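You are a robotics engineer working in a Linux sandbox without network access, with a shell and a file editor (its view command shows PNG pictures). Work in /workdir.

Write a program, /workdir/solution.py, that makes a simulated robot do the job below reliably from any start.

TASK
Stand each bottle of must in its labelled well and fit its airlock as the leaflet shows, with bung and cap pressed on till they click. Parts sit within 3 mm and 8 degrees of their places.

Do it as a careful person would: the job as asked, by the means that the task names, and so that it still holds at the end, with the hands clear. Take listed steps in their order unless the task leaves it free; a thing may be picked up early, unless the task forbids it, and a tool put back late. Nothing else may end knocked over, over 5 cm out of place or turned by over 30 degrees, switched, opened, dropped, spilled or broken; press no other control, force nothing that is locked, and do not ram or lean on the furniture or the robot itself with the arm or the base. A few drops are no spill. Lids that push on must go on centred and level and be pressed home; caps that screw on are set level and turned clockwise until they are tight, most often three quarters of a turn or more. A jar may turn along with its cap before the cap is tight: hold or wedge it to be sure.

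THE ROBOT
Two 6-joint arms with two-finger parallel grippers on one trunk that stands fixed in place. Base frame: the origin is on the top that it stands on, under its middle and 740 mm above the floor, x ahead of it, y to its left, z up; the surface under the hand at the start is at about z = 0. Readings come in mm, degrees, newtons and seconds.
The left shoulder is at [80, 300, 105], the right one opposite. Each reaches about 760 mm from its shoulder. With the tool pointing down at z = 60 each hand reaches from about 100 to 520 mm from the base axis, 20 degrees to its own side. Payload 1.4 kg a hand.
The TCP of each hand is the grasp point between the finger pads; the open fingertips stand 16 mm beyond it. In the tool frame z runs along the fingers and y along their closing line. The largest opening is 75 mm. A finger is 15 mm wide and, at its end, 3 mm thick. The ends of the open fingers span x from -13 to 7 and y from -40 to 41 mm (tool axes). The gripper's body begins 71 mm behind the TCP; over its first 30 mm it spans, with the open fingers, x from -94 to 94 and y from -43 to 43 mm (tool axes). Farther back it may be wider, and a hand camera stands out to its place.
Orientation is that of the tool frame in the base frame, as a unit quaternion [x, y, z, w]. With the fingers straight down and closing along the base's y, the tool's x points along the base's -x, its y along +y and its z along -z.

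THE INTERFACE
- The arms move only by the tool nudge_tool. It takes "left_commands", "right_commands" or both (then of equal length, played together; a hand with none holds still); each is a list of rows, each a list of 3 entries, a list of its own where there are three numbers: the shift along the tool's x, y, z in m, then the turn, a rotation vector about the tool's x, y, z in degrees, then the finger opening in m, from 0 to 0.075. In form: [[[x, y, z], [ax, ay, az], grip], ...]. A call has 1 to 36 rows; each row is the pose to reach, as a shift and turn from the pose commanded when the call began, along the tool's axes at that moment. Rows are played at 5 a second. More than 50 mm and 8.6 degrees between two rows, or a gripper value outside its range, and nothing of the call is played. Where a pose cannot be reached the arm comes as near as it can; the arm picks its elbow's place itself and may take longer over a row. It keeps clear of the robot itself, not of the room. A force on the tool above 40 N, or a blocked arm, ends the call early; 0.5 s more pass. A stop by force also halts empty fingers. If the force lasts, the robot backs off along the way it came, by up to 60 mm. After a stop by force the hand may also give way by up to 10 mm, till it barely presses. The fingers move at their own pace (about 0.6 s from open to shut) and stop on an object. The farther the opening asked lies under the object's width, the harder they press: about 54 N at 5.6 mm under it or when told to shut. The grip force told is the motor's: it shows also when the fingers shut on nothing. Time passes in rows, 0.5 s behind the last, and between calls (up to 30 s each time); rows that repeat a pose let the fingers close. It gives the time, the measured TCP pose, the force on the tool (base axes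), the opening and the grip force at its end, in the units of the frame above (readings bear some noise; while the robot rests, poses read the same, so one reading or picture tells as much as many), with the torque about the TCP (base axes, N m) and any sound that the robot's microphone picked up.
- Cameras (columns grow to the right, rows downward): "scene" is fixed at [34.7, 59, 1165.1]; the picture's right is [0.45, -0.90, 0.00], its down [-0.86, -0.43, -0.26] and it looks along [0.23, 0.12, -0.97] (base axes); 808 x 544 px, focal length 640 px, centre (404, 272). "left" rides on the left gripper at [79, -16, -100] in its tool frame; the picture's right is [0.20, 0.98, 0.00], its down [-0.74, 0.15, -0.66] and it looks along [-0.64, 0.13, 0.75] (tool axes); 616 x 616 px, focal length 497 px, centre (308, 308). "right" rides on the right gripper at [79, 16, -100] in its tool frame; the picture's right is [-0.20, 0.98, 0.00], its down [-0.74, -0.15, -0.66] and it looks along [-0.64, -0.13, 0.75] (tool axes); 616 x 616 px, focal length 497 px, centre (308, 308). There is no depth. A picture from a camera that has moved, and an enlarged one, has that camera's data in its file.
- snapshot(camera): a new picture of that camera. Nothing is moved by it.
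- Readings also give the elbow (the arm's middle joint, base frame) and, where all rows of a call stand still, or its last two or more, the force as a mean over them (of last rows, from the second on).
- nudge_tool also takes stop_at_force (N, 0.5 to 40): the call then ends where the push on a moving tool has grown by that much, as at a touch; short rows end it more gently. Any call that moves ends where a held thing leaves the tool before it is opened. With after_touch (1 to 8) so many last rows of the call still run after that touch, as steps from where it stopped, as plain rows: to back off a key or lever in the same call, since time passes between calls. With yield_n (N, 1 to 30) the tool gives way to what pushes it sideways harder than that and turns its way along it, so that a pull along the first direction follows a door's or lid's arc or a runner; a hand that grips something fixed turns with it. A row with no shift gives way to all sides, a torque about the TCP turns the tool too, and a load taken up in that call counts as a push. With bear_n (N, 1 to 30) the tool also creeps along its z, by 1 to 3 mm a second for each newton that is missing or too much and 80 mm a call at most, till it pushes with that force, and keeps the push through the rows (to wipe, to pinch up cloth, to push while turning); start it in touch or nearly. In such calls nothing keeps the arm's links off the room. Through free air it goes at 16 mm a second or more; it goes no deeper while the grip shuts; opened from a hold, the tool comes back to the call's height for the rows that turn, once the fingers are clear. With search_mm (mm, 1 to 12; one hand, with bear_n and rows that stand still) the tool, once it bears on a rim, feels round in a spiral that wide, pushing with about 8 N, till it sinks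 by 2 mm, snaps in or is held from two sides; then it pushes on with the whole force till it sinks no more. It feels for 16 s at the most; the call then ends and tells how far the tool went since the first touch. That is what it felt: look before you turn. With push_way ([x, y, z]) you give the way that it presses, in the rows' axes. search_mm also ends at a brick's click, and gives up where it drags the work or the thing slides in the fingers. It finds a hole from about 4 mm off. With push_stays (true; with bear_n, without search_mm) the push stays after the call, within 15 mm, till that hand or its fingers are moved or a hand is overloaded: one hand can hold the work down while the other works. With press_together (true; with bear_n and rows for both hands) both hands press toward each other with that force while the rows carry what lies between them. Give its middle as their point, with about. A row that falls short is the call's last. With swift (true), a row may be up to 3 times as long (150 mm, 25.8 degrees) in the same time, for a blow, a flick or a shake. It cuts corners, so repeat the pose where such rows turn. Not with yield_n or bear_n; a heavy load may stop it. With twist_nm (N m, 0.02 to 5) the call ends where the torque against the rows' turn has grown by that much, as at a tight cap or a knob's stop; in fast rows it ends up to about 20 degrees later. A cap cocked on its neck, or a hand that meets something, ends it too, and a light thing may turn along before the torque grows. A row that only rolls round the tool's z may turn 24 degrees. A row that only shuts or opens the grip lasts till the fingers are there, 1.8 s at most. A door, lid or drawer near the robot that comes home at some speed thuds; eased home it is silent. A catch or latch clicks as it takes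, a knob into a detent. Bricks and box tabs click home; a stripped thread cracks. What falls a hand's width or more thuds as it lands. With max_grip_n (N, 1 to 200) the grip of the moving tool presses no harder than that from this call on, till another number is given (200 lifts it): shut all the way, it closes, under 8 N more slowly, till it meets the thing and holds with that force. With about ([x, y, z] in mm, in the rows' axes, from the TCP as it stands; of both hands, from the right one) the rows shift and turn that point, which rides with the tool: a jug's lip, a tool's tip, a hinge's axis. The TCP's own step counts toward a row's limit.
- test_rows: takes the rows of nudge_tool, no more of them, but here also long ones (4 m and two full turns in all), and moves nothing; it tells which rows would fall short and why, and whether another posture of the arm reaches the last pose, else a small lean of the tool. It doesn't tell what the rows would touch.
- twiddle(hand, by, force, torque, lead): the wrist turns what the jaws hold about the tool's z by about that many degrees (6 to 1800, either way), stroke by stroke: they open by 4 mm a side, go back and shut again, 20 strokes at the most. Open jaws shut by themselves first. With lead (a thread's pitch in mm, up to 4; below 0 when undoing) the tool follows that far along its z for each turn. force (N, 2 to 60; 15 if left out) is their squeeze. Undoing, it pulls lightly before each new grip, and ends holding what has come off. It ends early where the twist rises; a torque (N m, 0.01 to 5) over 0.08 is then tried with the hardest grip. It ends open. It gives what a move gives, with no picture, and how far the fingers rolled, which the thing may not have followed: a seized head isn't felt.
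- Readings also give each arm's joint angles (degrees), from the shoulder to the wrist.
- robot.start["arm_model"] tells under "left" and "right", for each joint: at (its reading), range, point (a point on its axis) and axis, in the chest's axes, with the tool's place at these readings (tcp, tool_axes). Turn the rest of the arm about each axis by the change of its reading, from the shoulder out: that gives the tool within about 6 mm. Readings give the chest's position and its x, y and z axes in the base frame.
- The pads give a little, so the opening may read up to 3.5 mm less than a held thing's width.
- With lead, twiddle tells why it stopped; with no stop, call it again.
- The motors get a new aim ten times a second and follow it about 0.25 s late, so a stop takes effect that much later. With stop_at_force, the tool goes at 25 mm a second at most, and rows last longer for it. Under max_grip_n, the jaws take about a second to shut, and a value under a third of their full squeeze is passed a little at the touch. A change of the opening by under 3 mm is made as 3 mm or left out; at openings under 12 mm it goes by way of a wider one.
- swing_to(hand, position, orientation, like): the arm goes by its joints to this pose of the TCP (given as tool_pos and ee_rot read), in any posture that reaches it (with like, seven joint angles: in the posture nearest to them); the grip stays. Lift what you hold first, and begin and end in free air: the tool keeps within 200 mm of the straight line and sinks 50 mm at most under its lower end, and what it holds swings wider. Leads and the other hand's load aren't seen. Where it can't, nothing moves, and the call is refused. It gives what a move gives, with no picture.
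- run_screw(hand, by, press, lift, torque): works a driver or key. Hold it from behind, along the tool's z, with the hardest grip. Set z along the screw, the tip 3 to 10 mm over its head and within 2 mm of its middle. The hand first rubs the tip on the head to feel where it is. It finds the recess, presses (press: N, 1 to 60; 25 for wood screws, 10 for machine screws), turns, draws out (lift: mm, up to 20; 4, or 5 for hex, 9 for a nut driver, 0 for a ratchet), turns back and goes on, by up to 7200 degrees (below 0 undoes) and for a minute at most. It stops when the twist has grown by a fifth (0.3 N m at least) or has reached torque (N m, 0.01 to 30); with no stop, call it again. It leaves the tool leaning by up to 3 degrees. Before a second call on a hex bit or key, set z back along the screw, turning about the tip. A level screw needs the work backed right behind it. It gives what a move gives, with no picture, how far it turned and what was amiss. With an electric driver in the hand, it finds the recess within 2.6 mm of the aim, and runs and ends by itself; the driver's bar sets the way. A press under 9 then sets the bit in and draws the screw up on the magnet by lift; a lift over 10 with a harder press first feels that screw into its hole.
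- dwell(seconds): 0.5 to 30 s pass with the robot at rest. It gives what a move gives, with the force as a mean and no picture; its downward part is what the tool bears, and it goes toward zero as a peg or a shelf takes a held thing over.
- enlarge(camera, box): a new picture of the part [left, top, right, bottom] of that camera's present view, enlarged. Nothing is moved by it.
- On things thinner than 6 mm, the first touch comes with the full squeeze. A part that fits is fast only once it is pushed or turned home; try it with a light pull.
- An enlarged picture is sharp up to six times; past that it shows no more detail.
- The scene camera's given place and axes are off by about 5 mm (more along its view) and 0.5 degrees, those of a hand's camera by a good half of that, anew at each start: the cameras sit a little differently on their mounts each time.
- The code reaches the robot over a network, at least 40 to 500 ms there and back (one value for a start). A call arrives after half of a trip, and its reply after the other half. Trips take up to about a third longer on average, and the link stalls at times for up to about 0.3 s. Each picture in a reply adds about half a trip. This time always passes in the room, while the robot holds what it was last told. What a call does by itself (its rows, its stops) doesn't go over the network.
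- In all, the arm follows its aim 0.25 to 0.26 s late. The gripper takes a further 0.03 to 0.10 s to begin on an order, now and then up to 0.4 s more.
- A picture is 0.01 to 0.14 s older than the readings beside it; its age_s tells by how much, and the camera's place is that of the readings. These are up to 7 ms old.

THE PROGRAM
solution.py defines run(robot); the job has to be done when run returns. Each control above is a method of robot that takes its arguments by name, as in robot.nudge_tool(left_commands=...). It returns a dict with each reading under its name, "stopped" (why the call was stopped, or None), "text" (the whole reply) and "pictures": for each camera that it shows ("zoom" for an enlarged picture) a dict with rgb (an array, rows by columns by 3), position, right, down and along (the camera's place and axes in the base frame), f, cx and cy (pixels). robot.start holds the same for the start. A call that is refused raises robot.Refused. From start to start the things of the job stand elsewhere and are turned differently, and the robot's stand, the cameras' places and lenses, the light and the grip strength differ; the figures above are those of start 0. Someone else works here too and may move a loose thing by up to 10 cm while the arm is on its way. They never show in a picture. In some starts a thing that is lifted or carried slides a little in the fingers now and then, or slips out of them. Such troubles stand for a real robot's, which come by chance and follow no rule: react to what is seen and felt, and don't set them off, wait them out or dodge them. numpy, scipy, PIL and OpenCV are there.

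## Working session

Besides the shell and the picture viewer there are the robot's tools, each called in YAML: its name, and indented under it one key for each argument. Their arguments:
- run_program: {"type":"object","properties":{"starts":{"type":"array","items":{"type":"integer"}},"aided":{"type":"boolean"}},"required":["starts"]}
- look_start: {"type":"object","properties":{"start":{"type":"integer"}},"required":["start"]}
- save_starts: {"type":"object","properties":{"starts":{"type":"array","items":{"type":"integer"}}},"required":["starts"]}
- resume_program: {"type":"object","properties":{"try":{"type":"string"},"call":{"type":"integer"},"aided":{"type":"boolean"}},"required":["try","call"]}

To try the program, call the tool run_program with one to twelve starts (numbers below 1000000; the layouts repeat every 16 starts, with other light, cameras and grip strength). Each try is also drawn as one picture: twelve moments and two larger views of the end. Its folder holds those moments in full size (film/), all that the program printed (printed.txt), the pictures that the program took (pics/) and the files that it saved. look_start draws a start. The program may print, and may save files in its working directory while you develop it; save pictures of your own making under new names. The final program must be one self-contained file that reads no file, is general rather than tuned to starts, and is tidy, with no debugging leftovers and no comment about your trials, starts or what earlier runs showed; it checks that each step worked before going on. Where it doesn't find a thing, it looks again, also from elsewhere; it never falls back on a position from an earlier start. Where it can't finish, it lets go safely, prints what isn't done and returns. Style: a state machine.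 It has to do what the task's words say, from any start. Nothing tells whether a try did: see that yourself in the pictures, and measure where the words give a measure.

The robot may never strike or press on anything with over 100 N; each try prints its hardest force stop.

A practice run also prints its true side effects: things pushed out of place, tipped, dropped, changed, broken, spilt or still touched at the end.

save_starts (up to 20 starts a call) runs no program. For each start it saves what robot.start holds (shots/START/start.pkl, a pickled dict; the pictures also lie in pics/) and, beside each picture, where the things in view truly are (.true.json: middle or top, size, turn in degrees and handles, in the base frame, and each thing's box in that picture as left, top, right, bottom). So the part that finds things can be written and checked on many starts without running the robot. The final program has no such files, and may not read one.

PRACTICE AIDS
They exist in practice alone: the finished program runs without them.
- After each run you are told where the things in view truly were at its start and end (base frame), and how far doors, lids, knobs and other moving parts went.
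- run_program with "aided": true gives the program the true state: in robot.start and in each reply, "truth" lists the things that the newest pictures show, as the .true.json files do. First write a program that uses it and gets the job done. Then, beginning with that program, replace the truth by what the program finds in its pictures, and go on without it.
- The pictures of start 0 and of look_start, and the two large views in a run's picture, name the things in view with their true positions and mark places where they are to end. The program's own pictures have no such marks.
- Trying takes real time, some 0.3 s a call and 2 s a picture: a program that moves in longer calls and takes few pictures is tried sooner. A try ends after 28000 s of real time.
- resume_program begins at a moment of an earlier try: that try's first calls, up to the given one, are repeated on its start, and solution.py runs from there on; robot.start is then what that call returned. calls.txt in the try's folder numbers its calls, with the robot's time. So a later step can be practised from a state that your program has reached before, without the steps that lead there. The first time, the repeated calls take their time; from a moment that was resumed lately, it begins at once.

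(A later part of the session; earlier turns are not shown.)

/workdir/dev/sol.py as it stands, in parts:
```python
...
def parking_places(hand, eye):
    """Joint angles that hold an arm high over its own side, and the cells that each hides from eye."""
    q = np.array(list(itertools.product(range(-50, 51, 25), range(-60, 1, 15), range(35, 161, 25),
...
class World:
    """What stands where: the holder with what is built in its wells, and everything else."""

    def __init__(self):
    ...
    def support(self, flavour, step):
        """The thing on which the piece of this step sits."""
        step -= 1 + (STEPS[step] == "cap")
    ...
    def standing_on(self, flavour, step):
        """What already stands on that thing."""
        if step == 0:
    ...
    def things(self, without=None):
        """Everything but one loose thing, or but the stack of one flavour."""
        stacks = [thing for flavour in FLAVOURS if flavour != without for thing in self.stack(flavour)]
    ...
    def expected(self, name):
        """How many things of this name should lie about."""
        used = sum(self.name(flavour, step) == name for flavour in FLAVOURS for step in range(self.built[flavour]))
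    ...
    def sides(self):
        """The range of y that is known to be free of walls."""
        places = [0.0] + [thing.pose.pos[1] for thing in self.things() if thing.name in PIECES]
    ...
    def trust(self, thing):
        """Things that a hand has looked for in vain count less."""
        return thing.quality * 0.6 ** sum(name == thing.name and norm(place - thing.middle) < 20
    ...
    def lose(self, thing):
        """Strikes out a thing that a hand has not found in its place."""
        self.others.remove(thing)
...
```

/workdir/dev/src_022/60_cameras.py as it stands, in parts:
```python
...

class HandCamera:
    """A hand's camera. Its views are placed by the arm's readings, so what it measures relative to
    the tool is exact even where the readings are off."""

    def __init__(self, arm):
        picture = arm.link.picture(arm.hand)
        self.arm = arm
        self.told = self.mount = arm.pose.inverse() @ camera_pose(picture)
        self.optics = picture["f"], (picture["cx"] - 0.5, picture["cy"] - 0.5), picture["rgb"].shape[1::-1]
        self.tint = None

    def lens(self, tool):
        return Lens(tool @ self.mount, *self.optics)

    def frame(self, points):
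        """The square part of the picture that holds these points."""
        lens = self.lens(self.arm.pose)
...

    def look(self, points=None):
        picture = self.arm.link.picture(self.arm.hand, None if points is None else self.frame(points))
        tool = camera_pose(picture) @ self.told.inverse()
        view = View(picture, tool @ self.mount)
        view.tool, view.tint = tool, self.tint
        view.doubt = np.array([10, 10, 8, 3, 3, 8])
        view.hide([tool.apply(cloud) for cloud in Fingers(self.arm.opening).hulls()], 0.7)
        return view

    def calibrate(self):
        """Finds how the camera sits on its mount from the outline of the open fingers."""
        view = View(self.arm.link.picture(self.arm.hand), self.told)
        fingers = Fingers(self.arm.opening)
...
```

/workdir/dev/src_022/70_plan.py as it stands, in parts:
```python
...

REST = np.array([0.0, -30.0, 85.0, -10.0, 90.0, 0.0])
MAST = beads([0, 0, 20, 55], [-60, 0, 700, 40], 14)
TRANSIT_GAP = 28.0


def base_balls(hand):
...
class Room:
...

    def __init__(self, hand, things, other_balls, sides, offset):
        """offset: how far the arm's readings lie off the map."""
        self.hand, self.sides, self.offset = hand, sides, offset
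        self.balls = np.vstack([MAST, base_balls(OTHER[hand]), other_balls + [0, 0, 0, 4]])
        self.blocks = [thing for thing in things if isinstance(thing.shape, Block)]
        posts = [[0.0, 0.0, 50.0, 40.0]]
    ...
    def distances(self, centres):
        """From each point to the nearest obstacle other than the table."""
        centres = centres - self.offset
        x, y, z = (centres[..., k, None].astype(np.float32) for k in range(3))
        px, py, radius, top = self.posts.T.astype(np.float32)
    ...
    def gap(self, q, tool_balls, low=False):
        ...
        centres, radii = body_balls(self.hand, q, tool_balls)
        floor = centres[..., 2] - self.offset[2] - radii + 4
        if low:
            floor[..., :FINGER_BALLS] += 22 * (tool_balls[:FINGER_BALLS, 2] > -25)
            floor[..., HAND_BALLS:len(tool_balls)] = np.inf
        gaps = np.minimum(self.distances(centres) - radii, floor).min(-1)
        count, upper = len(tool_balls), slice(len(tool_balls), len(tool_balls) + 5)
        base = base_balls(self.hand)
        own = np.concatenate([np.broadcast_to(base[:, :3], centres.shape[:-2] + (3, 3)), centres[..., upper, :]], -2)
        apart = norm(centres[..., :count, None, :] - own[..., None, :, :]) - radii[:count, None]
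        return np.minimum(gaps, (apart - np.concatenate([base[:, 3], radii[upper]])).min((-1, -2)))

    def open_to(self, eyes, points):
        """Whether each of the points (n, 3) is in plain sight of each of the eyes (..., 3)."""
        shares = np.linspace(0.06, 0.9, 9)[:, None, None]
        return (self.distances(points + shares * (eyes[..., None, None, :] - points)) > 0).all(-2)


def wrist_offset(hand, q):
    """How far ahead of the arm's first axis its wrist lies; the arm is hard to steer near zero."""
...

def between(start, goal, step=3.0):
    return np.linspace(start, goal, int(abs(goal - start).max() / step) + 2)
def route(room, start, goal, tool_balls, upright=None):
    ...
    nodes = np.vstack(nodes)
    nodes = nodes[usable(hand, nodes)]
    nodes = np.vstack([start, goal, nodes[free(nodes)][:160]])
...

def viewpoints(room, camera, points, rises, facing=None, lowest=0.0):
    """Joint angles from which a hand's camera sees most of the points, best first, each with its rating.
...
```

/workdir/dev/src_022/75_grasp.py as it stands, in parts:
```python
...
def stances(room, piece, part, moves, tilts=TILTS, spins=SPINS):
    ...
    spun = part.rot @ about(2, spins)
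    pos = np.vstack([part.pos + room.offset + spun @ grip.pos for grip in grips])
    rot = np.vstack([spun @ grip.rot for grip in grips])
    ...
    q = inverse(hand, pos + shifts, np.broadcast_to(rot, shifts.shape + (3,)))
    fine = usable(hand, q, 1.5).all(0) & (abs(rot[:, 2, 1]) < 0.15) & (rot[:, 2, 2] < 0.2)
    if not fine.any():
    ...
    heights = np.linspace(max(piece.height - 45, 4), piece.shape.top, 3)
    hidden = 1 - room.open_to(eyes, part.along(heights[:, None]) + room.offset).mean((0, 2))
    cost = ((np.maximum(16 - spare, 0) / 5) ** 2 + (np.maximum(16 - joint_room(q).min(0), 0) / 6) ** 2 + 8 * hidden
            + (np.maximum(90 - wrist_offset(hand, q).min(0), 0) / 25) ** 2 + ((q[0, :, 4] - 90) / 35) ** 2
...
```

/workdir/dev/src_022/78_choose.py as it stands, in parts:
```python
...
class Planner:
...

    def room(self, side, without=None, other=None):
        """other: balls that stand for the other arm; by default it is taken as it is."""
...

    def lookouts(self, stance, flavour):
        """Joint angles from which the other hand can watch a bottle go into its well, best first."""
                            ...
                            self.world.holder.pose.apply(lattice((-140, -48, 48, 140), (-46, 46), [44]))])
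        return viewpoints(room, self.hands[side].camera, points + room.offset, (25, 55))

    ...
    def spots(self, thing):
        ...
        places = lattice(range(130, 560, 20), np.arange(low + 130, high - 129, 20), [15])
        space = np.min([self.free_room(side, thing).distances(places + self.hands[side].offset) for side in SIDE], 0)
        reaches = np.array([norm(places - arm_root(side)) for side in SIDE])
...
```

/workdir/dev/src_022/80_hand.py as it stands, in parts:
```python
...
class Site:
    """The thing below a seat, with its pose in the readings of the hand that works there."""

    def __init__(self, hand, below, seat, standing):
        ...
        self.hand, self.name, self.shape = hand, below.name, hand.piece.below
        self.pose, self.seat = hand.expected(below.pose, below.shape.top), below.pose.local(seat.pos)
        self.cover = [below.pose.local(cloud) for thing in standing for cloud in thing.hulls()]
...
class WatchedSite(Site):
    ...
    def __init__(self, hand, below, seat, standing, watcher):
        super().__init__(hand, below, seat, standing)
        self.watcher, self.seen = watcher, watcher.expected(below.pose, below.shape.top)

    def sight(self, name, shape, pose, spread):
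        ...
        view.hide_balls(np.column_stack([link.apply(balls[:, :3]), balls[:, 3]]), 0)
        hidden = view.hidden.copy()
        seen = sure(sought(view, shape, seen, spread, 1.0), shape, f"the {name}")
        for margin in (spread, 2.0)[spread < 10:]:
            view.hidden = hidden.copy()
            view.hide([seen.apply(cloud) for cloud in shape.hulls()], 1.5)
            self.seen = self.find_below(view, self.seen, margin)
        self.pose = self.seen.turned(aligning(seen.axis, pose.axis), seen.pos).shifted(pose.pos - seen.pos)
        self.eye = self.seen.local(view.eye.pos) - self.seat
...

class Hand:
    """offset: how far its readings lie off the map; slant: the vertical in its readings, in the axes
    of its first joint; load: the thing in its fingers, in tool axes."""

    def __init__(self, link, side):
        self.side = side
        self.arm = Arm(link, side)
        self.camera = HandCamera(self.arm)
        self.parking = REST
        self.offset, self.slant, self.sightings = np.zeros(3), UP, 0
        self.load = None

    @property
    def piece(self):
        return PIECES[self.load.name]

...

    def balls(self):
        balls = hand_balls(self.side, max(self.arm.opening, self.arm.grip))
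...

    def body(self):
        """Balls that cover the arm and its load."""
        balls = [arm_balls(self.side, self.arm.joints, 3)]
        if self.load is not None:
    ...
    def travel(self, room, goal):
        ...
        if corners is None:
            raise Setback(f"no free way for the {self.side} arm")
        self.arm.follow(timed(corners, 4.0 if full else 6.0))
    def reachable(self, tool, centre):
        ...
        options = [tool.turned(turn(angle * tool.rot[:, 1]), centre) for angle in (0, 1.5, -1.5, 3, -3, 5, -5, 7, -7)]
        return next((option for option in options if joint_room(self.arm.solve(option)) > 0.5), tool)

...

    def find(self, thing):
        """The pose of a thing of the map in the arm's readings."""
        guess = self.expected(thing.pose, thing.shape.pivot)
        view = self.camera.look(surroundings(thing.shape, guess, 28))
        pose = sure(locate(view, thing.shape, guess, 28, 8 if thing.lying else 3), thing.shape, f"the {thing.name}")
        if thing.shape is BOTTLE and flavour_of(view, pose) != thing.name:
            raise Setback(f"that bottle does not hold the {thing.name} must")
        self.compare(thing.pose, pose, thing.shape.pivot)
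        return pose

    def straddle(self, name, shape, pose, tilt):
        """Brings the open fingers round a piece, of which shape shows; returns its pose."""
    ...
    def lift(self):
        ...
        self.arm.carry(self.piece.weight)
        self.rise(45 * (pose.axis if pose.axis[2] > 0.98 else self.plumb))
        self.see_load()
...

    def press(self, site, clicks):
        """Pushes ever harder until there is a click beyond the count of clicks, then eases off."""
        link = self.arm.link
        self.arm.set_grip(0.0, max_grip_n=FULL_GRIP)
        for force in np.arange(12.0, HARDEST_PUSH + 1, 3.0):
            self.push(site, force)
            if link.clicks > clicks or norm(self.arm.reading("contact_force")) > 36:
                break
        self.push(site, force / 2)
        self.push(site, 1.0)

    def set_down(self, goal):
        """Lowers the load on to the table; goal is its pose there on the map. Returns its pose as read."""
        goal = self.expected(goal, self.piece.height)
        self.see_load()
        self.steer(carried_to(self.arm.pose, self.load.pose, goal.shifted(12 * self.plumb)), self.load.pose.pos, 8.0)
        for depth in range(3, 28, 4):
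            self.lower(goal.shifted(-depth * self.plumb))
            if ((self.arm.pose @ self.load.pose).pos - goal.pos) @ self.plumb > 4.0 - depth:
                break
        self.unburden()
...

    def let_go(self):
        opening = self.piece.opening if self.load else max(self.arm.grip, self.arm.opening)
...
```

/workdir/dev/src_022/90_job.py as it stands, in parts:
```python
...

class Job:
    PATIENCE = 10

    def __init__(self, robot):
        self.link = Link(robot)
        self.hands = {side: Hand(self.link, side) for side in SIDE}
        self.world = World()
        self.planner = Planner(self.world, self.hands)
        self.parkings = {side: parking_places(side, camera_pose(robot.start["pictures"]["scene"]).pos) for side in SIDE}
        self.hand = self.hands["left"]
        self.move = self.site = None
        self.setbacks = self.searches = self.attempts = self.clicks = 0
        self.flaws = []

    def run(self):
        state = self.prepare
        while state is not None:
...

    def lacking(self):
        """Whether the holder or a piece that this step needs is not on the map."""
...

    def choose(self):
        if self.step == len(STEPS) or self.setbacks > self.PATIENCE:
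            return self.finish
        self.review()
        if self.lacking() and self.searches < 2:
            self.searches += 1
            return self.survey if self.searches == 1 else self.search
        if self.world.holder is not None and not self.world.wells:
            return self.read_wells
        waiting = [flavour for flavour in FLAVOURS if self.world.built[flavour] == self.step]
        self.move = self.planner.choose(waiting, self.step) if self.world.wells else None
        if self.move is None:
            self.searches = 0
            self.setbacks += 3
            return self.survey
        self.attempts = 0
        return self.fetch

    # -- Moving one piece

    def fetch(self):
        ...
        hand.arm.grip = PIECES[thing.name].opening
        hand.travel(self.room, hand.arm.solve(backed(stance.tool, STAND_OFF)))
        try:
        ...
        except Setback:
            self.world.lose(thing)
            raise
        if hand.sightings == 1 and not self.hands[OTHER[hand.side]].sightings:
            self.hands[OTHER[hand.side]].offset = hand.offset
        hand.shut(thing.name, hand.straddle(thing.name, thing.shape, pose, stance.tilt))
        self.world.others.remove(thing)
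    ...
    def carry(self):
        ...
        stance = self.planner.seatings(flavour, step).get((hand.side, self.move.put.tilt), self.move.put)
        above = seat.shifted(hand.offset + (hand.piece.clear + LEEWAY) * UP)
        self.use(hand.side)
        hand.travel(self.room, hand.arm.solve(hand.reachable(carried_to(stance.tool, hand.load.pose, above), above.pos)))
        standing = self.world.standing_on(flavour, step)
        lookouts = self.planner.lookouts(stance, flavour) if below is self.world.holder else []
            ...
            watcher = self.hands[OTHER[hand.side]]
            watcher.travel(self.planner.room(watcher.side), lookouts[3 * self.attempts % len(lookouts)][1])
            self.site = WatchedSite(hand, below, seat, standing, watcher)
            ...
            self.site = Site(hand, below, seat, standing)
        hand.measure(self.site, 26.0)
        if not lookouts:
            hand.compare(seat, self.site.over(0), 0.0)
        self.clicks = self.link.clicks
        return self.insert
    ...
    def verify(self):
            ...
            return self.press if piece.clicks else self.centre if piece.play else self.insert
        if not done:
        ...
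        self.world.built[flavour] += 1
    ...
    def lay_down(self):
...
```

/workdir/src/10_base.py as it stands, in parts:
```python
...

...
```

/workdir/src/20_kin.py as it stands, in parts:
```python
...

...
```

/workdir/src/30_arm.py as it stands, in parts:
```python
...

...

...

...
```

```bash
cd /workdir/dev && python3 - <<'E'
from ed import *
cut('src/60_cameras.py','class HandCamera:','    def lens(','''class HandCamera:
    """A hand's camera. Its views are placed by the arm's readings, so what it measures relative to
    the tool is exact even where those are off. error: the arm's zero."""

    LIKELY_ERROR = np.array([1.2, 1.6, 1.6, 1.8, 1.8, 3.0])

    def __init__(self, arm):
        picture = arm.link.picture(arm.hand)
        self.arm, self.error = arm, arm.zero
        self.told = self.mount = arm.read_pose.inverse() @ camera_pose(picture)
        self.optics = optics(picture)

    def corrected(self, view, error):
        return correction(self.arm.hand, view.joints, error) @ view.told

''')
cut('src/60_cameras.py','    def look(','    def calibrate(','''    def look(self, points=None):
        """A view of these points, or the whole view."""
        picture = self.arm.link.picture(self.arm.hand, None if points is None else self.frame(points))
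        view = View(picture, self, camera_pose(picture) @ self.told.inverse() @ self.mount, self.arm.read_joints).place()
        view.tool = view.eye @ self.mount.inverse()
        view.hide([view.tool.apply(cloud) for cloud in Fingers(self.arm.opening).hulls()], 0.7)
        return view

''')
sub('src/60_cameras.py','View(self.arm.link.picture(self.arm.hand), self.told)','View(self.arm.link.picture(self.arm.hand), told=self.told)')
sub('src/50_vision.py','''        self.tint = None
        self.maps = {}
''','''        self.maps, self.found = {}, []
''')
sub('src/50_vision.py','tone(self.rgb, self.tint)','tone(self.rgb, self.table_colour())')
s=open('/workdir/src/60_cameras.py').read().rstrip()+'''


class SceneCamera:
    """The fixed camera. error: how far (mm, degrees) it sits off its told pose, in its own axes."""

    LIKELY_ERROR = np.array([4.0, 4.0, 8.0, 0.4, 0.4, 0.4])

    def __init__(self, link):
        self.link, self.error = link, np.zeros(6)

    def corrected(self, view, error):
        return view.told @ Pose(error[:3], turn(error[3:]))

    def look(self):
        """A view of the table, pieced together from enlarged pictures that are brought to one exposure."""
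        whole = self.link.picture("scene")
        lens = Lens(camera_pose(whole), *optics(whole))
        pixels = np.clip(lens.project(lattice((0, 780), (-800, 900), (0, 200))), 0, lens.size)
        low, high = pixels.min(0), pixels.max(0)
        zoom = np.clip(1.0 / lens.scale([300, 0, 0]), 1.84, 5.0)
        tile, focal = lens.size / zoom, 1.08 * zoom * lens.focal
        centre = (lens.centre + 0.5 - low) * focal / lens.focal
        size = ((high - low) * focal / lens.focal).astype(int).tolist()

        def laid_out(picture):
            scale = focal / picture["f"]
            shift = centre - 0.5 - scale * np.array(optics(picture)[1])
            return cv2.warpAffine(picture["rgb"].astype(np.float32), np.column_stack([scale * np.eye(2), shift]), size,
                                  borderValue=[np.nan] * 3)

        rgb = np.nan_to_num(laid_out(whole), nan=100.0)
        counts = np.ceil((high - low) / (0.96 * tile)).astype(int)
        for corner in itertools.product(*map(np.linspace, low, np.maximum(high - tile, low), counts)):
            corner = np.clip(corner, 0, lens.size - tile)
            part = laid_out(self.link.picture("scene", [*corner, *(corner + tile)]))
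            covered = np.isfinite(part).all(2)
            rgb[covered] = part[covered] * np.median((rgb[covered][::50] + 1) / (part[covered][::50] + 1))
        return View({**whole, "rgb": rgb, "f": focal, "cx": centre[0], "cy": centre[1]}, self).place()


class Sightings:
    """The things found in some views, as points and upright axes in the axes of their cameras."""

    def __init__(self, views):
        rows = []
        for index, view in enumerate(views):
            for thing in view.found:
                shape, big = thing.shape, thing.shape in (BOTTLE, HOLDER)
                spots = [[x, 0, shape.top] for x in WELLS[::2]] if shape is HOLDER else [[0, 0, shape.pivot]]
                for spot in spots if thing.quality > 0.35 and thing.name in (*PIECES, "holder") else ():
                    point, lying = thing.pose.apply(spot), (view.eye @ thing.pose).axis[2] < 0.7
                    pixel = norm(point) / view.focal
                    rows.append((index, thing.name, point, thing.pose.axis, shape.radius if lying else spot[2],
                                 np.hypot(2.5 if view.close else 1.0, 0.7 * pixel),
                                 norm(point) * (0.5 * pixel / shape.radius if view.close else 0.2), big and view.close))
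        (self.view, self.name, self.point, self.axis,
         self.height, self.across, self.along, self.upright) = map(np.array, zip(*rows))

    def placed(self, eyes):
        """The points, the lines of sight to them and the axes, in the base frame."""
        pos, rot = np.array([eye.pos for eye in eyes])[self.view], np.array([eye.rot for eye in eyes])[self.view]
        rays, axes = ((rot @ vectors[..., None])[..., 0] for vectors in (self.point, self.axis))
        return pos + rays, unit(rays), axes

    def misfit(self, eyes, slack):
        """A function of the eyes that tells how far the things are from standing upright on the table, and at
        one place in all views. Sightings are paired as they lie now, give or take slack (mm)."""
        points, rays, _ = self.placed(eyes)
        spreads = (np.hypot(self.across, slack)[:, None, None] ** 2 * np.eye(3)
                   + self.along[:, None, None] ** 2 * rays[:, :, None] * rays[:, None])
        first, second = np.nonzero((self.name[:, None] == self.name) & (self.view[:, None] < self.view))
        scales = np.linalg.inv(np.linalg.cholesky(spreads[first] + spreads[second]))
        apart = norm((scales @ (points[first] - points[second])[..., None])[..., 0])
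        rivals = ((first[:, None] == first) & (self.view[second][:, None] == self.view[second])
                  | (second[:, None] == second) & (self.view[first][:, None] == self.view[first]))
        paired = (apart < 4) & ~(rivals & (apart < apart[:, None])).any(1)
        first, second, scales = first[paired], second[paired], scales[paired]

        def misses(eyes):
            points, _, axes = self.placed(eyes)
            return np.concatenate([(scales @ (points[first] - points[second])[..., None]).ravel(),
                                   (points[:, 2] - self.height) / np.sqrt(spreads[:, 2, 2]),
                                   np.degrees(axes[self.upright, :2]).ravel() / np.hypot(0.7, slack / 8)])
        return misses


def adjust(cameras, views):
    """Finds the errors of the cameras' poses from the things found in their views."""
    sightings, likely = Sightings(views), np.array([camera.LIKELY_ERROR for camera in cameras])

    def eyes(shares):
        errors = shares.reshape(likely.shape) * likely
        return [view.camera.corrected(view, errors[cameras.index(view.camera)]) for view in views]

    shares = np.zeros(likely.size)
    for slack in (30.0, 15.0, 8.0, 4.0, 0.0, 0.0):
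        misses = sightings.misfit(eyes(shares), slack)
        shares = least_squares(lambda shares: np.append(misses(eyes(shares)), shares), shares,
                               loss="cauchy", f_scale=2.0, max_nfev=20).x
    for camera, error in zip(cameras, shares.reshape(likely.shape) * likely):
        camera.error[:] = error
    for view in views:
        view.place()


'''
open('/workdir/src/60_cameras.py','w').write(s)

# ---- planning
sub('src/70_plan.py','REST = np.array([0.0, -30.0, 85.0, -10.0, 90.0, 0.0])','REST = np.array([0.0, -30.0, 85.0, -10.0, 84.0, 6.0])')
sub('src/70_plan.py','TRANSIT_GAP = 28.0\n','TRANSIT_GAP = 28.0\nTALLEST, FRONT = 155.0, 550.0\n')
sub('src/70_plan.py','''    def __init__(self, hand, things, other_balls, sides, offset):
        """offset: how far the arm's readings lie off the map."""
        self.hand, self.sides, self.offset = hand, sides, offset
        self.balls = np.vstack([MAST, base_balls(OTHER[hand]), other_balls + [0, 0, 0, 4]])
''','''    def __init__(self, arm, things, other_balls, sides, wary):
        """wary: things may stand where the map has none, so the hand stays high and short of the leaflet."""
        self.arm, self.hand, self.sides, self.wary = arm, arm.hand, sides, wary
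        self.balls = np.vstack([MAST, base_balls(OTHER[arm.hand]), other_balls + [0, 0, 0, 4]])
''')
sub('src/70_plan.py','''        centres = centres - self.offset
''','')
sub('src/70_plan.py','''        floor = centres[..., 2] - self.offset[2] - radii + 4
        if low:
            floor[..., :FINGER_BALLS] += 22 * (tool_balls[:FINGER_BALLS, 2] > -25)
            floor[..., HAND_BALLS:len(tool_balls)] = np.inf
        gaps = np.minimum(self.distances(centres) - radii, floor).min(-1)
        count, upper = len(tool_balls), slice(len(tool_balls), len(tool_balls) + 5)
''','''        count, upper = len(tool_balls), slice(len(tool_balls), len(tool_balls) + 5)
        floor = centres[..., 2] - radii + 4
        if low:
            floor[..., :FINGER_BALLS] += 22 * (tool_balls[:FINGER_BALLS, 2] > -25)
        if self.wary:
            floor[..., :count] = np.minimum(floor - TALLEST, FRONT - centres[..., 0] - radii)[..., :count]
        gaps = np.minimum(self.distances(centres) - radii, floor).min(-1)
''')
cut('src/70_plan.py','def wrist_offset(','def between(','')
sub('src/70_plan.py','nodes = nodes[usable(hand, nodes)]','nodes = nodes[room.arm.usable(nodes)]')
cut('src/70_plan.py','def viewpoints(',None,'''def viewpoints(room, camera, points, rises, facing=None, weights=None):
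    """Joint angles from which a hand's camera sees most of the points, best first, each with its rating.
    rises: the range of the camera's elevation; facing: the normal of the face on which the points lie;
    weights: what each point counts, where they lie too far apart for one view."""
    random, count = np.random.default_rng(1), 12000
    bearing = random.uniform(-180, 180, count) if facing is None else heading(facing) + random.uniform(-75, 75, count)
    rot = tool_rot(bearing + 180, 90 - random.uniform(*rises, count)) @ about(2, random.uniform(-180, 180, count))
    away, far = -rot[:, :, 2], random.uniform(260, 450, count)
    rot = rot @ about(1, random.uniform(12, 28, count))
    shares = np.full(len(points), 1 / len(points)) if weights is None else weights / weights.sum()
    eyes = far[:, None] * away + (points.mean(0) if weights is None else random.choice(points, count, p=shares))
    tcp = eyes - rot @ camera.mount.pos
    q = inverse(room.hand, tcp, rot)
    fine = np.flatnonzero(room.arm.usable(q, 6.0) & (tcp[:, 2] > room.wary * (TALLEST + 45)))[:500]
    fine = fine[room.gap(q[fine], hand_balls(room.hand, WIDE_OPEN)) > 35]
    q, eyes, rot = q[fine], eyes[fine], rot[fine]
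    lens = camera.lens(Pose(np.zeros(3)))
    pixels = lens.project((points - eyes[:, None]) @ rot + camera.mount.pos)
    seen = lens.inside(pixels, 30) & (pixels[..., 1] < lens.project(FINGERTIP)[1] - 20) & (norm(points - eyes[:, None]) < 560)
    seen[seen] = room.open_to(np.broadcast_to(eyes[:, None], seen.shape + (3,))[seen],
                              np.broadcast_to(points, seen.shape + (3,))[seen])
    squareness = 1.0 if facing is None else np.clip(away[fine] @ facing / 0.55, 0, 1)
    ratings = seen @ shares * squareness * (1 - far[fine] / 3000 - (abs(q[:, 5]) + abs(q[:, 4] - 90)) / 1500)
    return [(ratings[k], q[k]) for k in np.argsort(-ratings)]


''')
cut('src/70_plan.py','    def open_to(','def between(','''    def open_to(self, eyes, points):
        """Whether the points (..., 3) are in plain sight of the eyes (..., 3)."""
        return np.all([self.distances(points + share * (eyes - points)) > 0 for share in np.linspace(0.06, 0.9, 9)], 0)


''')
sub('src/75_grasp.py','part.pos + room.offset + spun','part.pos + spun')
sub('src/75_grasp.py','fine = usable(hand, q, 1.5).all(0)','fine = room.arm.usable(q, 1.5).all(0)')
sub('src/75_grasp.py','room.open_to(eyes, part.along(heights[:, None]) + room.offset)','room.open_to(eyes[..., None, :], part.along(heights[:, None]))')
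sub('src/75_grasp.py','16 - joint_room(q).min(0)','16 - room.arm.slack(q).min(0)')
E
cat > /workdir/src/77_world.py <<'E'
# ---------------------------------------------------------------------------------------------
# The map of the table
# ---------------------------------------------------------------------------------------------

TABLE = lattice(range(30, 720, 3), range(-780, 880, 3), [0])


def spaced(points, step):
    return points[(np.round(points[:, :2]) % step == 0).all(1)]


CELLS = spaced(TABLE, 30) + 20 * UP


def within_reach(hand):
    """For each cell, how well this hand could work there, from 0 to 1."""
    reach = norm(CELLS - arm_root(hand))
    return (CELLS[:, 0] > 50) * (reach > 140) * np.clip((720 - reach) / 200, 0, 1)


def near(places, distance):
    """Which cells lie within this distance of any of the places."""
    return (norm((CELLS[:, None] - np.reshape(places, (-1, 3)))[..., :2]) < distance).any(1)


def cells_shown(view):
    return view.covers(CELLS) & view.shows(view.project(CELLS[:, None] + arc(20, 0, count=6))).all(1)


def parking_places(arm, eye):
    """Joint angles that hold an arm high over its own side, and the cells that each hides from eye."""
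    q = np.array(list(itertools.product(range(-50, 51, 25), range(-60, 1, 15), range(35, 136, 25),
                                        range(-70, 51, 30), REST[4:5], REST[5:])), float)
    centres, radii = body_balls(arm.hand, q, hand_balls(arm.hand, WIDE_OPEN)[::3])
    x, y, z = centres[..., 0], centres[..., 1] * SIDE[arm.hand], centres[..., 2]
    fine = ((x - radii > -300) & (x + radii < 480) & (y - radii > 90) & (y + radii < 415)).all(1)
    fine &= ((z - radii)[:, :16] > 290).all(1) & arm.usable(q, 6.0) & (q[:, 1:4].sum(1) > 15)
    offsets = centres[fine] - eye
    along = offsets @ unit(CELLS - eye).T
    return q[fine], (norm(offsets)[..., None] ** 2 - along ** 2 < (radii[:, None] + 15) ** 2).any(1)


def hulls_of(things):
    return [cloud for thing in things for cloud in thing.hulls()]


def grounded(view, thing):
    """A thing found in a view, set square on the table where its line of sight meets it."""
    pose = view.eye @ thing.pose
    pivot = pose.along(thing.shape.pivot)
    if pose.axis[2] < 0.7:
        rest = Pose(np.zeros(3), about(2, heading(pose.axis))) @ LYING[thing.name].rest
    else:
        rest = Pose(np.zeros(3), about(2, heading(pose.rot[:, 0])))
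    ray, resting = pivot - view.eye.pos, rest.along(thing.shape.pivot)
    shift = pivot + (resting[2] - pivot[2]) / min(ray[2], -0.2 * norm(ray)) * ray - resting
    return Thing(thing.name, rest.shifted(shift * [1, 1, 0]), thing.quality, view.blur(pivot), not view.close)


def same(thing, other):
    gate = 6 + 1.5 * np.hypot(thing.blur, other.blur)
    return thing.lying == other.lying and norm(thing.middle - other.middle) < gate


def combined(new, old):
    """One thing from two sightings of it; the sharper one tells its place."""
    sharper = new if new.blur <= old.blur else old
    return replace(sharper, quality=max(new.quality, old.quality), overhead=new.overhead or old.overhead)


class World:
    """What stands where: the holder with what is built in its wells, and everything else.
    interest: for each cell, how likely it is to hide something."""

    def __init__(self):
        self.holder = None
        self.others = []
        self.wells = {}
        self.built = dict.fromkeys(FLAVOURS, 0)
        self.misses = []
        self.interest = np.maximum(*map(within_reach, SIDE))

    def name(self, flavour, step):
        return STEPS[step] if step else flavour

    def seat(self, flavour, step):
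        height = WELL_FLOOR + PIECES[self.name(flavour, step)].seat
        return Pose(self.holder.pose.apply([self.wells[flavour], 0, height]))

    def support(self, flavour, step):
        """The thing on which the piece of this step sits."""
        step -= 1 + (STEPS[step] == "cap")
        return self.holder if step < 0 else Thing(self.name(flavour, step), self.seat(flavour, step))

    def standing_on(self, flavour, step):
        """What already stands on that thing."""
        return self.stack(flavour)[3:] if step else self.stacks()

    def stack(self, flavour):
        return [Thing(self.name(flavour, step), self.seat(flavour, step)) for step in range(self.built[flavour])]

    def stacks(self, without=None):
        return [thing for flavour in FLAVOURS if flavour != without for thing in self.stack(flavour)]

    def things(self, without=None):
        """Everything but one loose thing, or but the stack of one flavour."""
        return [thing for thing in [self.holder, *self.others, *self.stacks(without)] if thing not in (None, without)]

    def loose(self, *names):
        return [thing for thing in self.others if thing.name in names]

    def likeliest(self, name):
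        return sorted(self.loose(name), key=self.trust, reverse=True)[:self.expected(name)]

    def expected(self, name):
        """How many things of this name should lie about."""
        return KINDS[name].count - sum(thing.name == name for thing in self.stacks())

    def missing(self):
        """The names of the things that are not all known for sure."""
        names = [name for name in PIECES if sum(self.trust(thing) > 0.3 for thing in self.loose(name)) < self.expected(name)]
        return names + ["holder"] * (self.holder is None or self.holder.quality < 0.55)

    def sides(self):
        """The range of y that is known to be free of walls."""
        places = [0.0] + [thing.pose.pos[1] for thing in self.loose(*PIECES) if thing.quality > 0.4]
        return min(-430.0, min(places) - 130), max(430.0, max(places) + 130)

    def trust(self, thing):
        """Things that a hand has looked for in vain count less."""
        return thing.quality * 0.6 ** sum(name == thing.name and norm(place - thing.middle) < 20
                                          for name, place in self.misses)

    def lose(self, thing):
        """Strikes out a thing that a hand has not found in its place."""
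        self.others.remove(thing)
        self.misses.append((thing.name, thing.middle))
        self.interest[near(thing.middle, 130)] = 3.0

    def hide_fixed(self, view):
        """Masks the leaflet, which shows pictures of the pieces, and what has been built."""
        view.hide([easel.pose.apply(easel_face((-210, 210), (0, 1))) for easel in self.loose("leaflet")], 6)
        view.hide(hulls_of(self.stacks()), 8)

    def spot(self, view):
        """Notes with a view the things that it shows, in its camera's axes."""
        places, found = TABLE[view.covers(TABLE + 20 * UP)], []
        with view.masking():
            if not view.close and not self.wells:
                found += detect(view, [KINDS["leaflet"]], lattice(range(540, 800, 12), range(-504, 620, 12), [0]))[:1]
                view.hide([easel.pose.apply(easel_face((-210, 210), (0, 1))) for easel in found], 6)
            self.hide_fixed(view)
            holders = detect(view, [KINDS["holder"]], spaced(places, 6), 0.25)[:1]
            with view.masking():
                view.hide(hulls_of(holders + [self.holder] * bool(self.wells)))
                found += detect(view, [KINDS["rack"]], spaced(places, 6), 0.2)
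            bottles = detect(view, [KINDS[name] for name in FLAVOURS if self.expected(name)], places, 0.15)
            with view.masking():
                view.hide(hulls_of(bottles), 2)
                parts = detect(view, [kind for kind in PART_KINDS if self.expected(kind.name)], places, 0.25)
            for thing in holders + bottles + parts if view.close else ():
                thing.pose = locate(view, thing.shape, thing.pose, 6.0, 3.0).pose
        view.found = [replace(thing, pose=view.eye.inverse() @ thing.pose) for thing in found + holders + bottles + parts]

    def merge(self, view):
        """Keeps the likeliest of the things that a view shows and of those known before."""
        found = [grounded(view, thing) for thing in view.found]
        for thing in found:
            if thing.name == "holder":
                self.merge_holder(thing)
        with view.masking():
            self.hide_fixed(view)
            for name in ("leaflet", "rack", *PIECES):
                things = [thing for thing in found if thing.name == name]
                for old in self.loose(name):
                    twin = next((thing for thing in things if same(thing, old)), None)
                    if twin is not None:
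                        things.remove(twin)
                    elif name in PIECES and (view.close or old.overhead) and self.in_plain_sight(view, old):
                        old.quality *= 0.5
                    self.others[self.others.index(old)] = old if twin is None else combined(twin, old)
                ranked = sorted(self.loose(name) + things, key=self.trust, reverse=True)
                self.others = [thing for thing in self.others if thing.name != name]
                self.others += [thing for rank, thing in enumerate(ranked) if self.trust(thing)
                                > (0.15 if rank < self.expected(name) else 0.45 if name in PIECES else 1.0)]
            view.hide(hulls_of(self.loose(*FLAVOURS)))
            self.interest[cells_shown(view)] *= np.clip(view.blur(CELLS.mean(0)) / 25, 0.1, 0.7) if not view.close else 0.1

    def in_plain_sight(self, view, thing):
        points = np.vstack(thing.hulls())
        nearer = [other for other in self.things(thing) if other.shape in (BOTTLE, HOLDER)
                  and norm(other.middle - view.eye.pos) < norm(thing.middle - view.eye.pos)]
        with view.masking():
            view.hide(hulls_of(nearer), 2)
            return (view.covers(points) & view.shows(view.project(points))).mean() > 0.95

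    def merge_holder(self, new):
        """The holder is taken to be elsewhere only if it shows there well, or better than before."""
        old = self.holder or new
        if new.pose.rot[:, 0] @ old.pose.rot[:, 0] < 0:
            new.pose = new.pose @ Pose(np.zeros(3), about(2, 180.0))
        if same(new, old) and angle_between(new.pose.rot[:, 0], old.pose.rot[:, 0]) < 6:
            self.holder = combined(new, old)
        elif new.quality > min(old.quality, 0.55):
            self.holder = new

    def review(self, view):
        self.spot(view)
        self.merge(view)

    def read_wells(self, view):
        """Learns which must belongs in which well, if enough of the labels show."""
        with view.masking():
            view.hide(hulls_of(self.loose(*PIECES)), 4)
            result = locate(view, HOLDER, self.holder.pose, 14.0, 2.0)
            wells = read_labels(view, result.pose) if result.support > 0.6 else {}
        if len(wells) >= (2 if view.close and self.holder.quality > 0.55 else 3):
            spare = iter(well for well in WELLS if well not in wells.values())
            self.wells = {flavour: wells[flavour] if flavour in wells else next(spare) for flavour in FLAVOURS}
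            self.holder.quality = max(self.holder.quality, 0.7)


E
cd /workdir/dev && python3 - <<'E'
from ed import *
sub('src/10_base.py','from dataclasses import dataclass, field','from dataclasses import dataclass, field, replace')
sub('src/77_world.py','''            self.interest[cells_shown(view)] *= np.clip(view.blur(CELLS.mean(0)) / 25, 0.1, 0.7) if not view.close else 0.1
''','''            self.interest[cells_shown(view)] *= 0.1 if view.close else np.clip(view.blur(CELLS.mean(0)) / 25, 0.1, 0.7)
''')
cut('src/78_choose.py','    def room(self','    def lookouts(','''    def room(self, side, without=None, other=None, wary=False):
        """other: balls that stand for the other arm; by default it is taken as it is."""
        other = self.hands[OTHER[side]].body() if other is None else other
        return Room(self.hands[side].arm, self.world.things(without), other, self.world.sides(), wary)

    def free_room(self, side, without=None, wary=False):
        """The room for an arm once the other is parked."""
        return self.room(side, without, arm_balls(OTHER[side], self.hands[OTHER[side]].parking, 3), wary)

''')
sub('src/78_choose.py','points + room.offset, (25, 55)','points, (25, 55)')
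sub('src/78_choose.py','distances(places + self.hands[side].offset)','distances(places)')
E
```

```text
(no output)
```

```bash
cd /workdir/dev && python3 - <<'E'
from ed import *
sub('src/20_kin.py','FINGER_BALLS, HAND_BALLS = 26, 47','FINGER_BALLS = 26')
H='src/80_hand.py'
sub(H,'''    """The thing below a seat, with its pose in the readings of the hand that works there."""''','''    """The thing below a seat, with its pose as the hand that works there finds it."""''')
sub(H,'self.pose, self.seat = hand.expected(below.pose, below.shape.top), below.pose.local(seat.pos)','self.pose, self.seat = below.pose, below.pose.local(seat.pos)')
sub(H,'self.watcher, self.seen = watcher, watcher.expected(below.pose, below.shape.top)','self.watcher, self.seen = watcher, below.pose')
cut(H,'''        hidden = view.hidden.copy()
        seen = sure''','''        self.pose = self.seen.turned''','''        seen = sure(sought(view, shape, seen, spread, 1.0), shape, f"the {name}")
        view.hide([seen.apply(cloud) for cloud in shape.hulls()], 1.5)
        for margin in (spread, 2.0)[spread < 10:]:
            with view.masking():
                self.seen = self.find_below(view, self.seen, margin)
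''')
cut(H,'class Hand:','    def balls(','''class Hand:
    """load: the thing in its fingers, in tool axes."""

    def __init__(self, link, side):
        self.side = side
        self.arm = Arm(link, side)
        self.camera = HandCamera(self.arm)
        self.parking = REST
        self.load = None

    @property
    def piece(self):
        return PIECES[self.load.name]

''')
sub(H,'if joint_room(self.arm.solve(option)) > 0.5','if self.arm.slack(self.arm.solve(option)) > 0.5')
cut(H,'    def find(self','    def straddle(','''    def find(self, thing):
        """The pose of a thing of the map, as this hand finds it."""
        view = self.camera.look()
        result = locate(view, thing.shape, thing.pose, 14 + thing.blur, 8 if thing.lying else 3)
        pose = sure(result, thing.shape, f"the {thing.name}")
        if thing.shape is BOTTLE and flavour_of(view, pose) != thing.name:
            raise Setback(f"that bottle does not hold the {thing.name} must")
        return pose

''')
sub(H,'pose.axis if pose.axis[2] > 0.98 else self.plumb','pose.axis if pose.axis[2] > 0.98 else UP')
cut(H,'    def press(self','    def let_go(','''    def press(self, site, clicks):
        """Pushes ever harder until there is a click beyond the count of clicks, then eases off."""
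        self.arm.set_grip(0.0, max_grip_n=FULL_GRIP)
        for force in np.arange(15.0, HARDEST_PUSH + 1, 3.0):
            if self.arm.link.clicks == clicks:
                self.arm.stroke(self.seated, site.pose.axis, force)
        self.push(site, 1.0)

    def set_down(self, goal):
        """Lowers the load on to the table at goal; returns the pose in which it has come to rest."""
        self.see_load()
        self.steer(carried_to(self.arm.pose, self.load.pose, goal.shifted(12 * UP)), self.load.pose.pos, 8.0)
        for depth in range(-2, 20, 4):
            self.lower(goal.shifted(-depth * UP))
            if (self.arm.pose @ self.load.pose).pos[2] - goal.pos[2] > 4.0 - depth:
                break
        self.unburden()
        return self.arm.pose @ self.load.pose

''')
J='src/90_job.py'
cut(J,'class Job:','    def run(self)','''class Job:
    PATIENCE = 10

    def __init__(self, robot):
        self.link = Link(robot)
        self.hands = {side: Hand(self.link, side) for side in SIDE}
        self.scene = SceneCamera(self.link)
        self.planner = Planner(World(), self.hands)
        eye = camera_pose(robot.start["pictures"]["scene"]).pos
        self.parkings = {side: parking_places(hand.arm, eye) for side, hand in self.hands.items()}
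        self.hand = self.hands["left"]
        self.move = self.site = None
        self.views, self.flaws = [], []
        self.setbacks = self.searches = self.attempts = self.clicks = 0

''')
cut(J,'''    @property
    def step(self)''','    def lacking(self)','''    @property
    def world(self):
        return self.planner.world

    @property
    def step(self):
        return min(self.world.built.values())

    @property
    def wary(self):
        return not self.world.wells

    def travel(self, hand, joints, wary=False):
        hand.travel(self.planner.room(hand.side, wary=wary), joints)

    def park(self, hand):
        self.travel(hand, hand.parking, self.wary)

    def use(self, side):
        """Makes way for a hand."""
        self.park(self.hands[OTHER[side]])
        self.hand = self.hands[side]

    def open_parking(self, side):
        """The parking place that leaves most of what is of interest in the scene camera's sight."""
        joints, hidden = self.parkings[side]
        return joints[(hidden @ self.world.interest + 0.002 * abs(joints - REST).sum(1)).argmin()]

    def look(self, camera):
        """A camera's whole view, with the robot masked."""
        view = camera.look()
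        view.hide_balls(MAST[:2], 10)
        for side, hand in self.hands.items():
            view.hide_balls(np.vstack([base_balls(side)] + [hand.body(1)] * (camera is not hand.camera)), 12)
        return view

    def look_down(self):
        """The scene camera's view, with the arms moved aside."""
        for side in (self.hand.side, OTHER[self.hand.side]):
            self.travel(self.hands[side], self.open_parking(side), self.wary)
        return self.look(self.scene)

    def look_from(self, sides, points, rises, rank=0, wary=True, **aim):
        """A view of points by one of these hands, the best or one further down the ranks; None if there is none."""
        options = [(rating, side, q) for side in sides for rating, q in
                   viewpoints(self.planner.free_room(side, wary=wary), self.hands[side].camera, points, rises, **aim)[:12]]
        options = sorted((option for option in options if option[0] > 0.0), key=lambda option: -option[0])
        for _, side, q in options[3 * rank:][:3]:
            self.use(side)
            self.hand.arm.grip = WIDE_OPEN
            try:
                self.travel(self.hand, q, wary)
            except NoWay:
                continue
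            return self.look(self.hand.camera)
        return None

    def look_over(self, sides, weights):
        """A hand's view of as much of the table as it can take in, going by the weights of its cells."""
        wanted = weights > 0.02 * weights.max()
        return self.look_from(sides, CELLS[wanted], (42, 90), weights=weights[wanted])

    # -- Getting to know the table

    def prepare(self):
        """Raises the hands off the table and checks their cameras."""
        for side, hand in self.hands.items():
            start, pitch = hand.arm.pose, links(side, hand.arm.joints)[2][1][:, 1]
            raised = start.turned(turn(-45 * pitch), start.pos).shifted(170 * UP)
            hand.arm.play([start.shifted(20 * UP)] + [raised] * 4)
            calibrated = hand.camera.calibrate()
            hand.parking = self.open_parking(side)
            self.park(hand)
            if not calibrated and not hand.camera.calibrate():
                print(f"The {side} camera is taken to sit as told.")
        return self.survey

    def survey(self):
        """Maps the table roughly from above, with the arms moved aside in turn."""
        for _ in range(2):
            self.views.append(self.look_down())
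            self.world.review(self.views[-1])
            if not self.world.missing():
                break
        return self.explore

    def explore(self):
        """Has each hand look over its part of the table until it has seen enough things to be calibrated by."""
        for side in SIDE:
            weights = within_reach(side) * (0.3 + self.world.interest + near([thing.middle for thing in self.world.things()], 50))
            found = 0
            for count in range(9):
                view = self.look_over([side], weights)
                if view is None:
                    break
                self.world.spot(view)
                self.views.append(view)
                weights[cells_shown(view)] *= 0.2
                found += sum(thing.quality > 0.4 for thing in view.found)
                if count >= 4 and found >= 12:
                    break
        return self.calibrate

    def calibrate(self):
        """Finds the errors of the arms' readings and of the scene camera, then draws the map anew."""
        cameras = [self.scene] + [hand.camera for hand in self.hands.values()]
        adjust(cameras, self.views)
        for view in self.views:
            self.world.spot(view)
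        adjust(cameras, self.views)
        self.planner.world = World()
        for view in self.views:
            self.world.merge(view)
        for view in self.views[::-1]:
            if self.world.holder is not None and not self.world.wells:
                self.world.read_wells(view)
        self.park(self.hand)
        return self.choose

    def search(self):
        """Looks for what is missing, by the hands and from above, first where it is likeliest to be."""
        self.world.interest = self.world.interest ** 0.4
        if self.world.holder is not None and "holder" in self.world.missing():
            self.world.interest[near(self.world.holder.middle, 200)] += 3.0
        for count in range(14):
            view = self.look_down() if count % 5 == 2 else self.look_over(SIDE, self.world.interest)
            if view is not None:
                self.world.review(view)
            if not self.lacking():
                break
        self.park(self.hand)
        return self.choose

    def read_wells(self):
        """Reads the holder's labels, which are on one of its long sides."""
        nearer = np.sign(self.world.holder.pose.local(np.zeros(3))[1])
        for rank, side in itertools.product(range(4), (nearer, -nearer)):
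            holder = self.world.holder.pose
            dots = holder.apply(np.vstack([label(well, side)[0][::4] for well in WELLS]))
            facing = side * holder.rot[:, 1]
            view = self.look_from(SIDE, dots + 12 * facing, (28, 72), rank, wary=rank < 1, facing=facing)
            if view is not None:
                self.world.review(view)
                self.world.read_wells(view)
            if self.world.wells:
                self.park(self.hand)
                return self.choose
        raise Setback("the labels cannot be read")

''')
cut(J,'    def choose(self)','    # -- Moving one piece','''    def choose(self):
        if self.step == len(STEPS) or self.setbacks > self.PATIENCE:
            return self.finish
        self.world.review(self.look(self.scene))
        if self.lacking() and self.searches < 2:
            self.searches += 1
            return self.search
        if self.world.holder is not None and not self.world.wells:
            return self.read_wells
        waiting = [flavour for flavour in FLAVOURS if self.world.built[flavour] == self.step]
        self.move = self.planner.choose(waiting, self.step) if self.world.wells else None
        if self.move is None:
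            self.setbacks += 3
            return self.search
        self.attempts = 0
        return self.fetch

''')
sub(J,'hand.travel(self.room, hand.arm.solve(backed(stance.tool, STAND_OFF)))','self.travel(hand, hand.arm.solve(backed(stance.tool, STAND_OFF)))')
sub(J,'''            self.world.lose(thing)
            raise
        if hand.sightings == 1 and not self.hands[OTHER[hand.side]].sightings:
            self.hands[OTHER[hand.side]].offset = hand.offset
''','''            self.world.lose(thing)
            self.world.review(self.look(hand.camera))
            raise
''')
sub(J,'seat.shifted(hand.offset + (hand.piece.clear + LEEWAY) * UP)','seat.shifted((hand.piece.clear + LEEWAY) * UP)')
sub(J,'hand.travel(self.room, hand.arm.solve(hand.reachable(carried_to(stance.tool, hand.load.pose, above), above.pos)))','self.travel(hand, hand.arm.solve(hand.reachable(carried_to(stance.tool, hand.load.pose, above), above.pos)))')
sub(J,'watcher.travel(self.planner.room(watcher.side), lookouts[3 * self.attempts % len(lookouts)][1])','self.travel(watcher, lookouts[3 * self.attempts % len(lookouts)][1])')
sub(J,'''        hand.measure(self.site, 26.0)
        if not lookouts:
            hand.compare(seat, self.site.over(0), 0.0)
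''','''        hand.measure(self.site, 16.0)
''')
sub(J,'goal.shifted(hand.offset + 45 * UP)','goal.shifted(45 * UP)')
sub(J,'hand.travel(self.room, hand.arm.solve(hand.reachable(tool, tool.pos)))','self.travel(hand, hand.arm.solve(hand.reachable(tool, tool.pos)))')
sub(J,'Thing(name, goal.shifted((pose.pos - hand.offset - goal.pos) * [1, 1, 0]), 0.6)','Thing(name, goal.shifted((pose.pos - goal.pos) * [1, 1, 0]), 0.7, 4.0)')
sub(J,'* hand.plumb *','* UP *')
sub(J,'''        self.use(hand.side)
        self.review()
''','''        self.use(hand.side)
        self.world.review(self.look(self.scene))
''')
sub(J,'self.room.gap(','self.planner.room(hand.side).gap(')
sub(J,'''        if not done:
            self.flaws''','''        if not done and piece.shape is BOTTLE:
            raise Setback(f"the {name} must does not stand well in its well")
        if not done:
            self.flaws''')
sub(H,'''    def body(self):
        """Balls that cover the arm and its load."""
        balls = [arm_balls(self.side, self.arm.joints, 3)]''','''    def body(self, every=3):
        """Balls that cover the arm and its load; every thins the hand's out."""
        balls = [arm_balls(self.side, self.arm.joints, every)]''')
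sub(H,'raise Setback(f"no free way','raise NoWay(f"no free way')
sub('src/30_arm.py','''class Link:''','''class NoWay(Setback):
    """No route was found; nothing has moved."""


class Link:''')
E
grep -n "offset\|self.room\b\|plumb\|self.review\|joint_room\|usable" ../src/[789]*.py
```

```text
../src/70_plan.py:105:        fine = (room.gap(q, tool_balls) > wanted) & (wrist_offset(hand, q) > 40)
../src/70_plan.py:121:    nodes = nodes[room.arm.usable(nodes)]
../src/70_plan.py:165:    fine = np.flatnonzero(room.arm.usable(q, 6.0) & (tcp[:, 2] > room.wary * (TALLEST + 45)))[:500]
../src/75_grasp.py:75:    fine = room.arm.usable(q, 1.5).all(0) & (abs(rot[:, 2, 1]) < 0.15) & (rot[:, 2, 2] < 0.2)
../src/75_grasp.py:84:            + (np.maximum(90 - wrist_offset(hand, q).min(0), 0) / 25) ** 2 + ((q[0, :, 4] - 90) / 35) ** 2
../src/77_world.py:37:    fine &= ((z - radii)[:, :16] > 290).all(1) & arm.usable(q, 6.0) & (q[:, 1:4].sum(1) > 15)
../src/77_world.py:38:    offsets = centres[fine] - eye
../src/77_world.py:39:    along = offsets @ unit(CELLS - eye).T
../src/77_world.py:40:    return q[fine], (norm(offsets)[..., None] ** 2 - along ** 2 < (radii[:, None] + 15) ** 2).any(1)
../src/78_choose.py:31:        return self.room(side, without, arm_balls(OTHER[side], self.hands[OTHER[side]].parking, 3), wary)
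../src/78_choose.py:37:        room = self.room(side, other=np.vstack([arm_balls(stance.hand, inverse(stance.hand, tool.pos, tool.rot), 3)
```

```bash
cd /workdir/dev && python3 - <<'E'
from ed import *
T='dev/trace.py'
cut(T,'def snap(job):',"for _n in ('prepare'",'''def _enc(o):
    if isinstance(o,Pose): return ('P',o.pos,o.rot)
    if isinstance(o,Thing): return ('T',o.name,_enc(o.pose),o.quality,o.blur,o.overhead)
    return {k:_enc(v) for k,v in o.items()} if isinstance(o,dict) else [_enc(v) for v in o] if isinstance(o,(list,tuple)) else o
def _dec(o):
    if isinstance(o,tuple): return Pose(*o[1:]) if o[0]=='P' else Thing(o[1],_dec(o[2]),*o[3:])
    return {k:_dec(v) for k,v in o.items()} if isinstance(o,dict) else [_dec(v) for v in o] if isinstance(o,list) else o
def snap(job):
    os.makedirs('state',exist_ok=True)
    H={s:[{k:v for k,v in vars(o).items() if k not in('link','arm','camera')} for o in (h,h.arm,h.camera)] for s,h in job.hands.items()}
    pickle.dump(_enc([H,vars(job.world),job.hand.side,job.scene.error]),open('state/%04d.pkl'%_N[0],'wb'))
def restore(job,path):
    H,W,side,err=_dec(pickle.load(open(path,'rb')))
    for s,h in job.hands.items():
        for o,d in zip((h,h.arm,h.camera),H[s]): vars(o).update(d)
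        h.camera.error=h.arm.zero
    vars(job.world).update(W); job.hand=job.hands[side]; job.scene.error=err
def dump_views(job):
    V=[dict(src='scene' if not v.close else v.camera.arm.hand,told=_enc(v.told),joints=v.joints,rgb=v.rgb.astype(np.float16),hidden=np.packbits(v.hidden>0),optics=(v.focal,v.centre,v.size)) for v in job.views]
    pickle.dump(V,open('views.pkl','wb'))
''')
sub(T,"('prepare','survey','search'","('prepare','survey','explore','calibrate','search'")
sub(T,"if name=='choose': snap(self)","if name=='choose': snap(self)\n        if name=='calibrate' and DUMP: dump_views(self)\n        if name==STOP_AT[0] and STOP_AT[1](self): return None")
sub(T,"RESUME=None","RESUME=None; DUMP=False; STOP_AT=(None,None)")
sub(T,"_after(World,'review',_reviewed); _after(World,'supplement',_reviewed)","""_after(World,'review',_reviewed)
_adj=adjust
def adjust(cams,views):
    _adj(cams,views); say('  ADJUST',*[c.error.round(1) for c in cams],[len(v.found) for v in views])""")
cut(T,"_after(Hand,'compare'","_after(Hand,'shut'","")
cut(T,"_after(HandCamera,'calibrate'","RESUME=None",'''_after(HandCamera,'calibrate',lambda s,r: say('  calib',r,s.mount.pos-s.told.pos))
_after(World,'read_wells',lambda s,r,*a: say('  wells',s.wells))
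_after(Arm,'stroke',lambda s,r,q,way,F: say('  stroke',F,s.reading('contact_force'),s.opening))
_after(Hand,'find',lambda s,r,t: say('  FOUND',t.name,(r.along(t.shape.pivot)-t.pose.along(t.shape.pivot)).round(1),'lean',np.degrees(r.axis[:2]).round(1),'blur %.1f'%t.blur))
_sp=World.spot
def _spot(W,view):
    _depth[0]+=1
    try: _sp(W,view)
    finally: _depth[0]-=1
World.spot=_spot
_fo=flavour_of
def flavour_of(view,pose):
    yaw=np.array([heading(pose.pos-view.eye.pos)]); foot=pose.along(90)-90*UP
    say('  flavour',[round(float(rating(view,KINDS[f].probes[:2],foot[None],yaw,False)[0]),2) for f in FLAVOURS]); return _fo(view,pose)
''')
open('/workdir/dev/x5.py','w').write("DUMP=True; STOP_AT=('fetch',lambda job:True)\n")
E
cd /workdir && python3 dev/build.py devlog.py trace.py x5.py && python3 -m pyflakes solution.py 2>/dev/null | head -20; python3 -c "import solution" ; rm -f dev.txt
```

```text
(no output)
```

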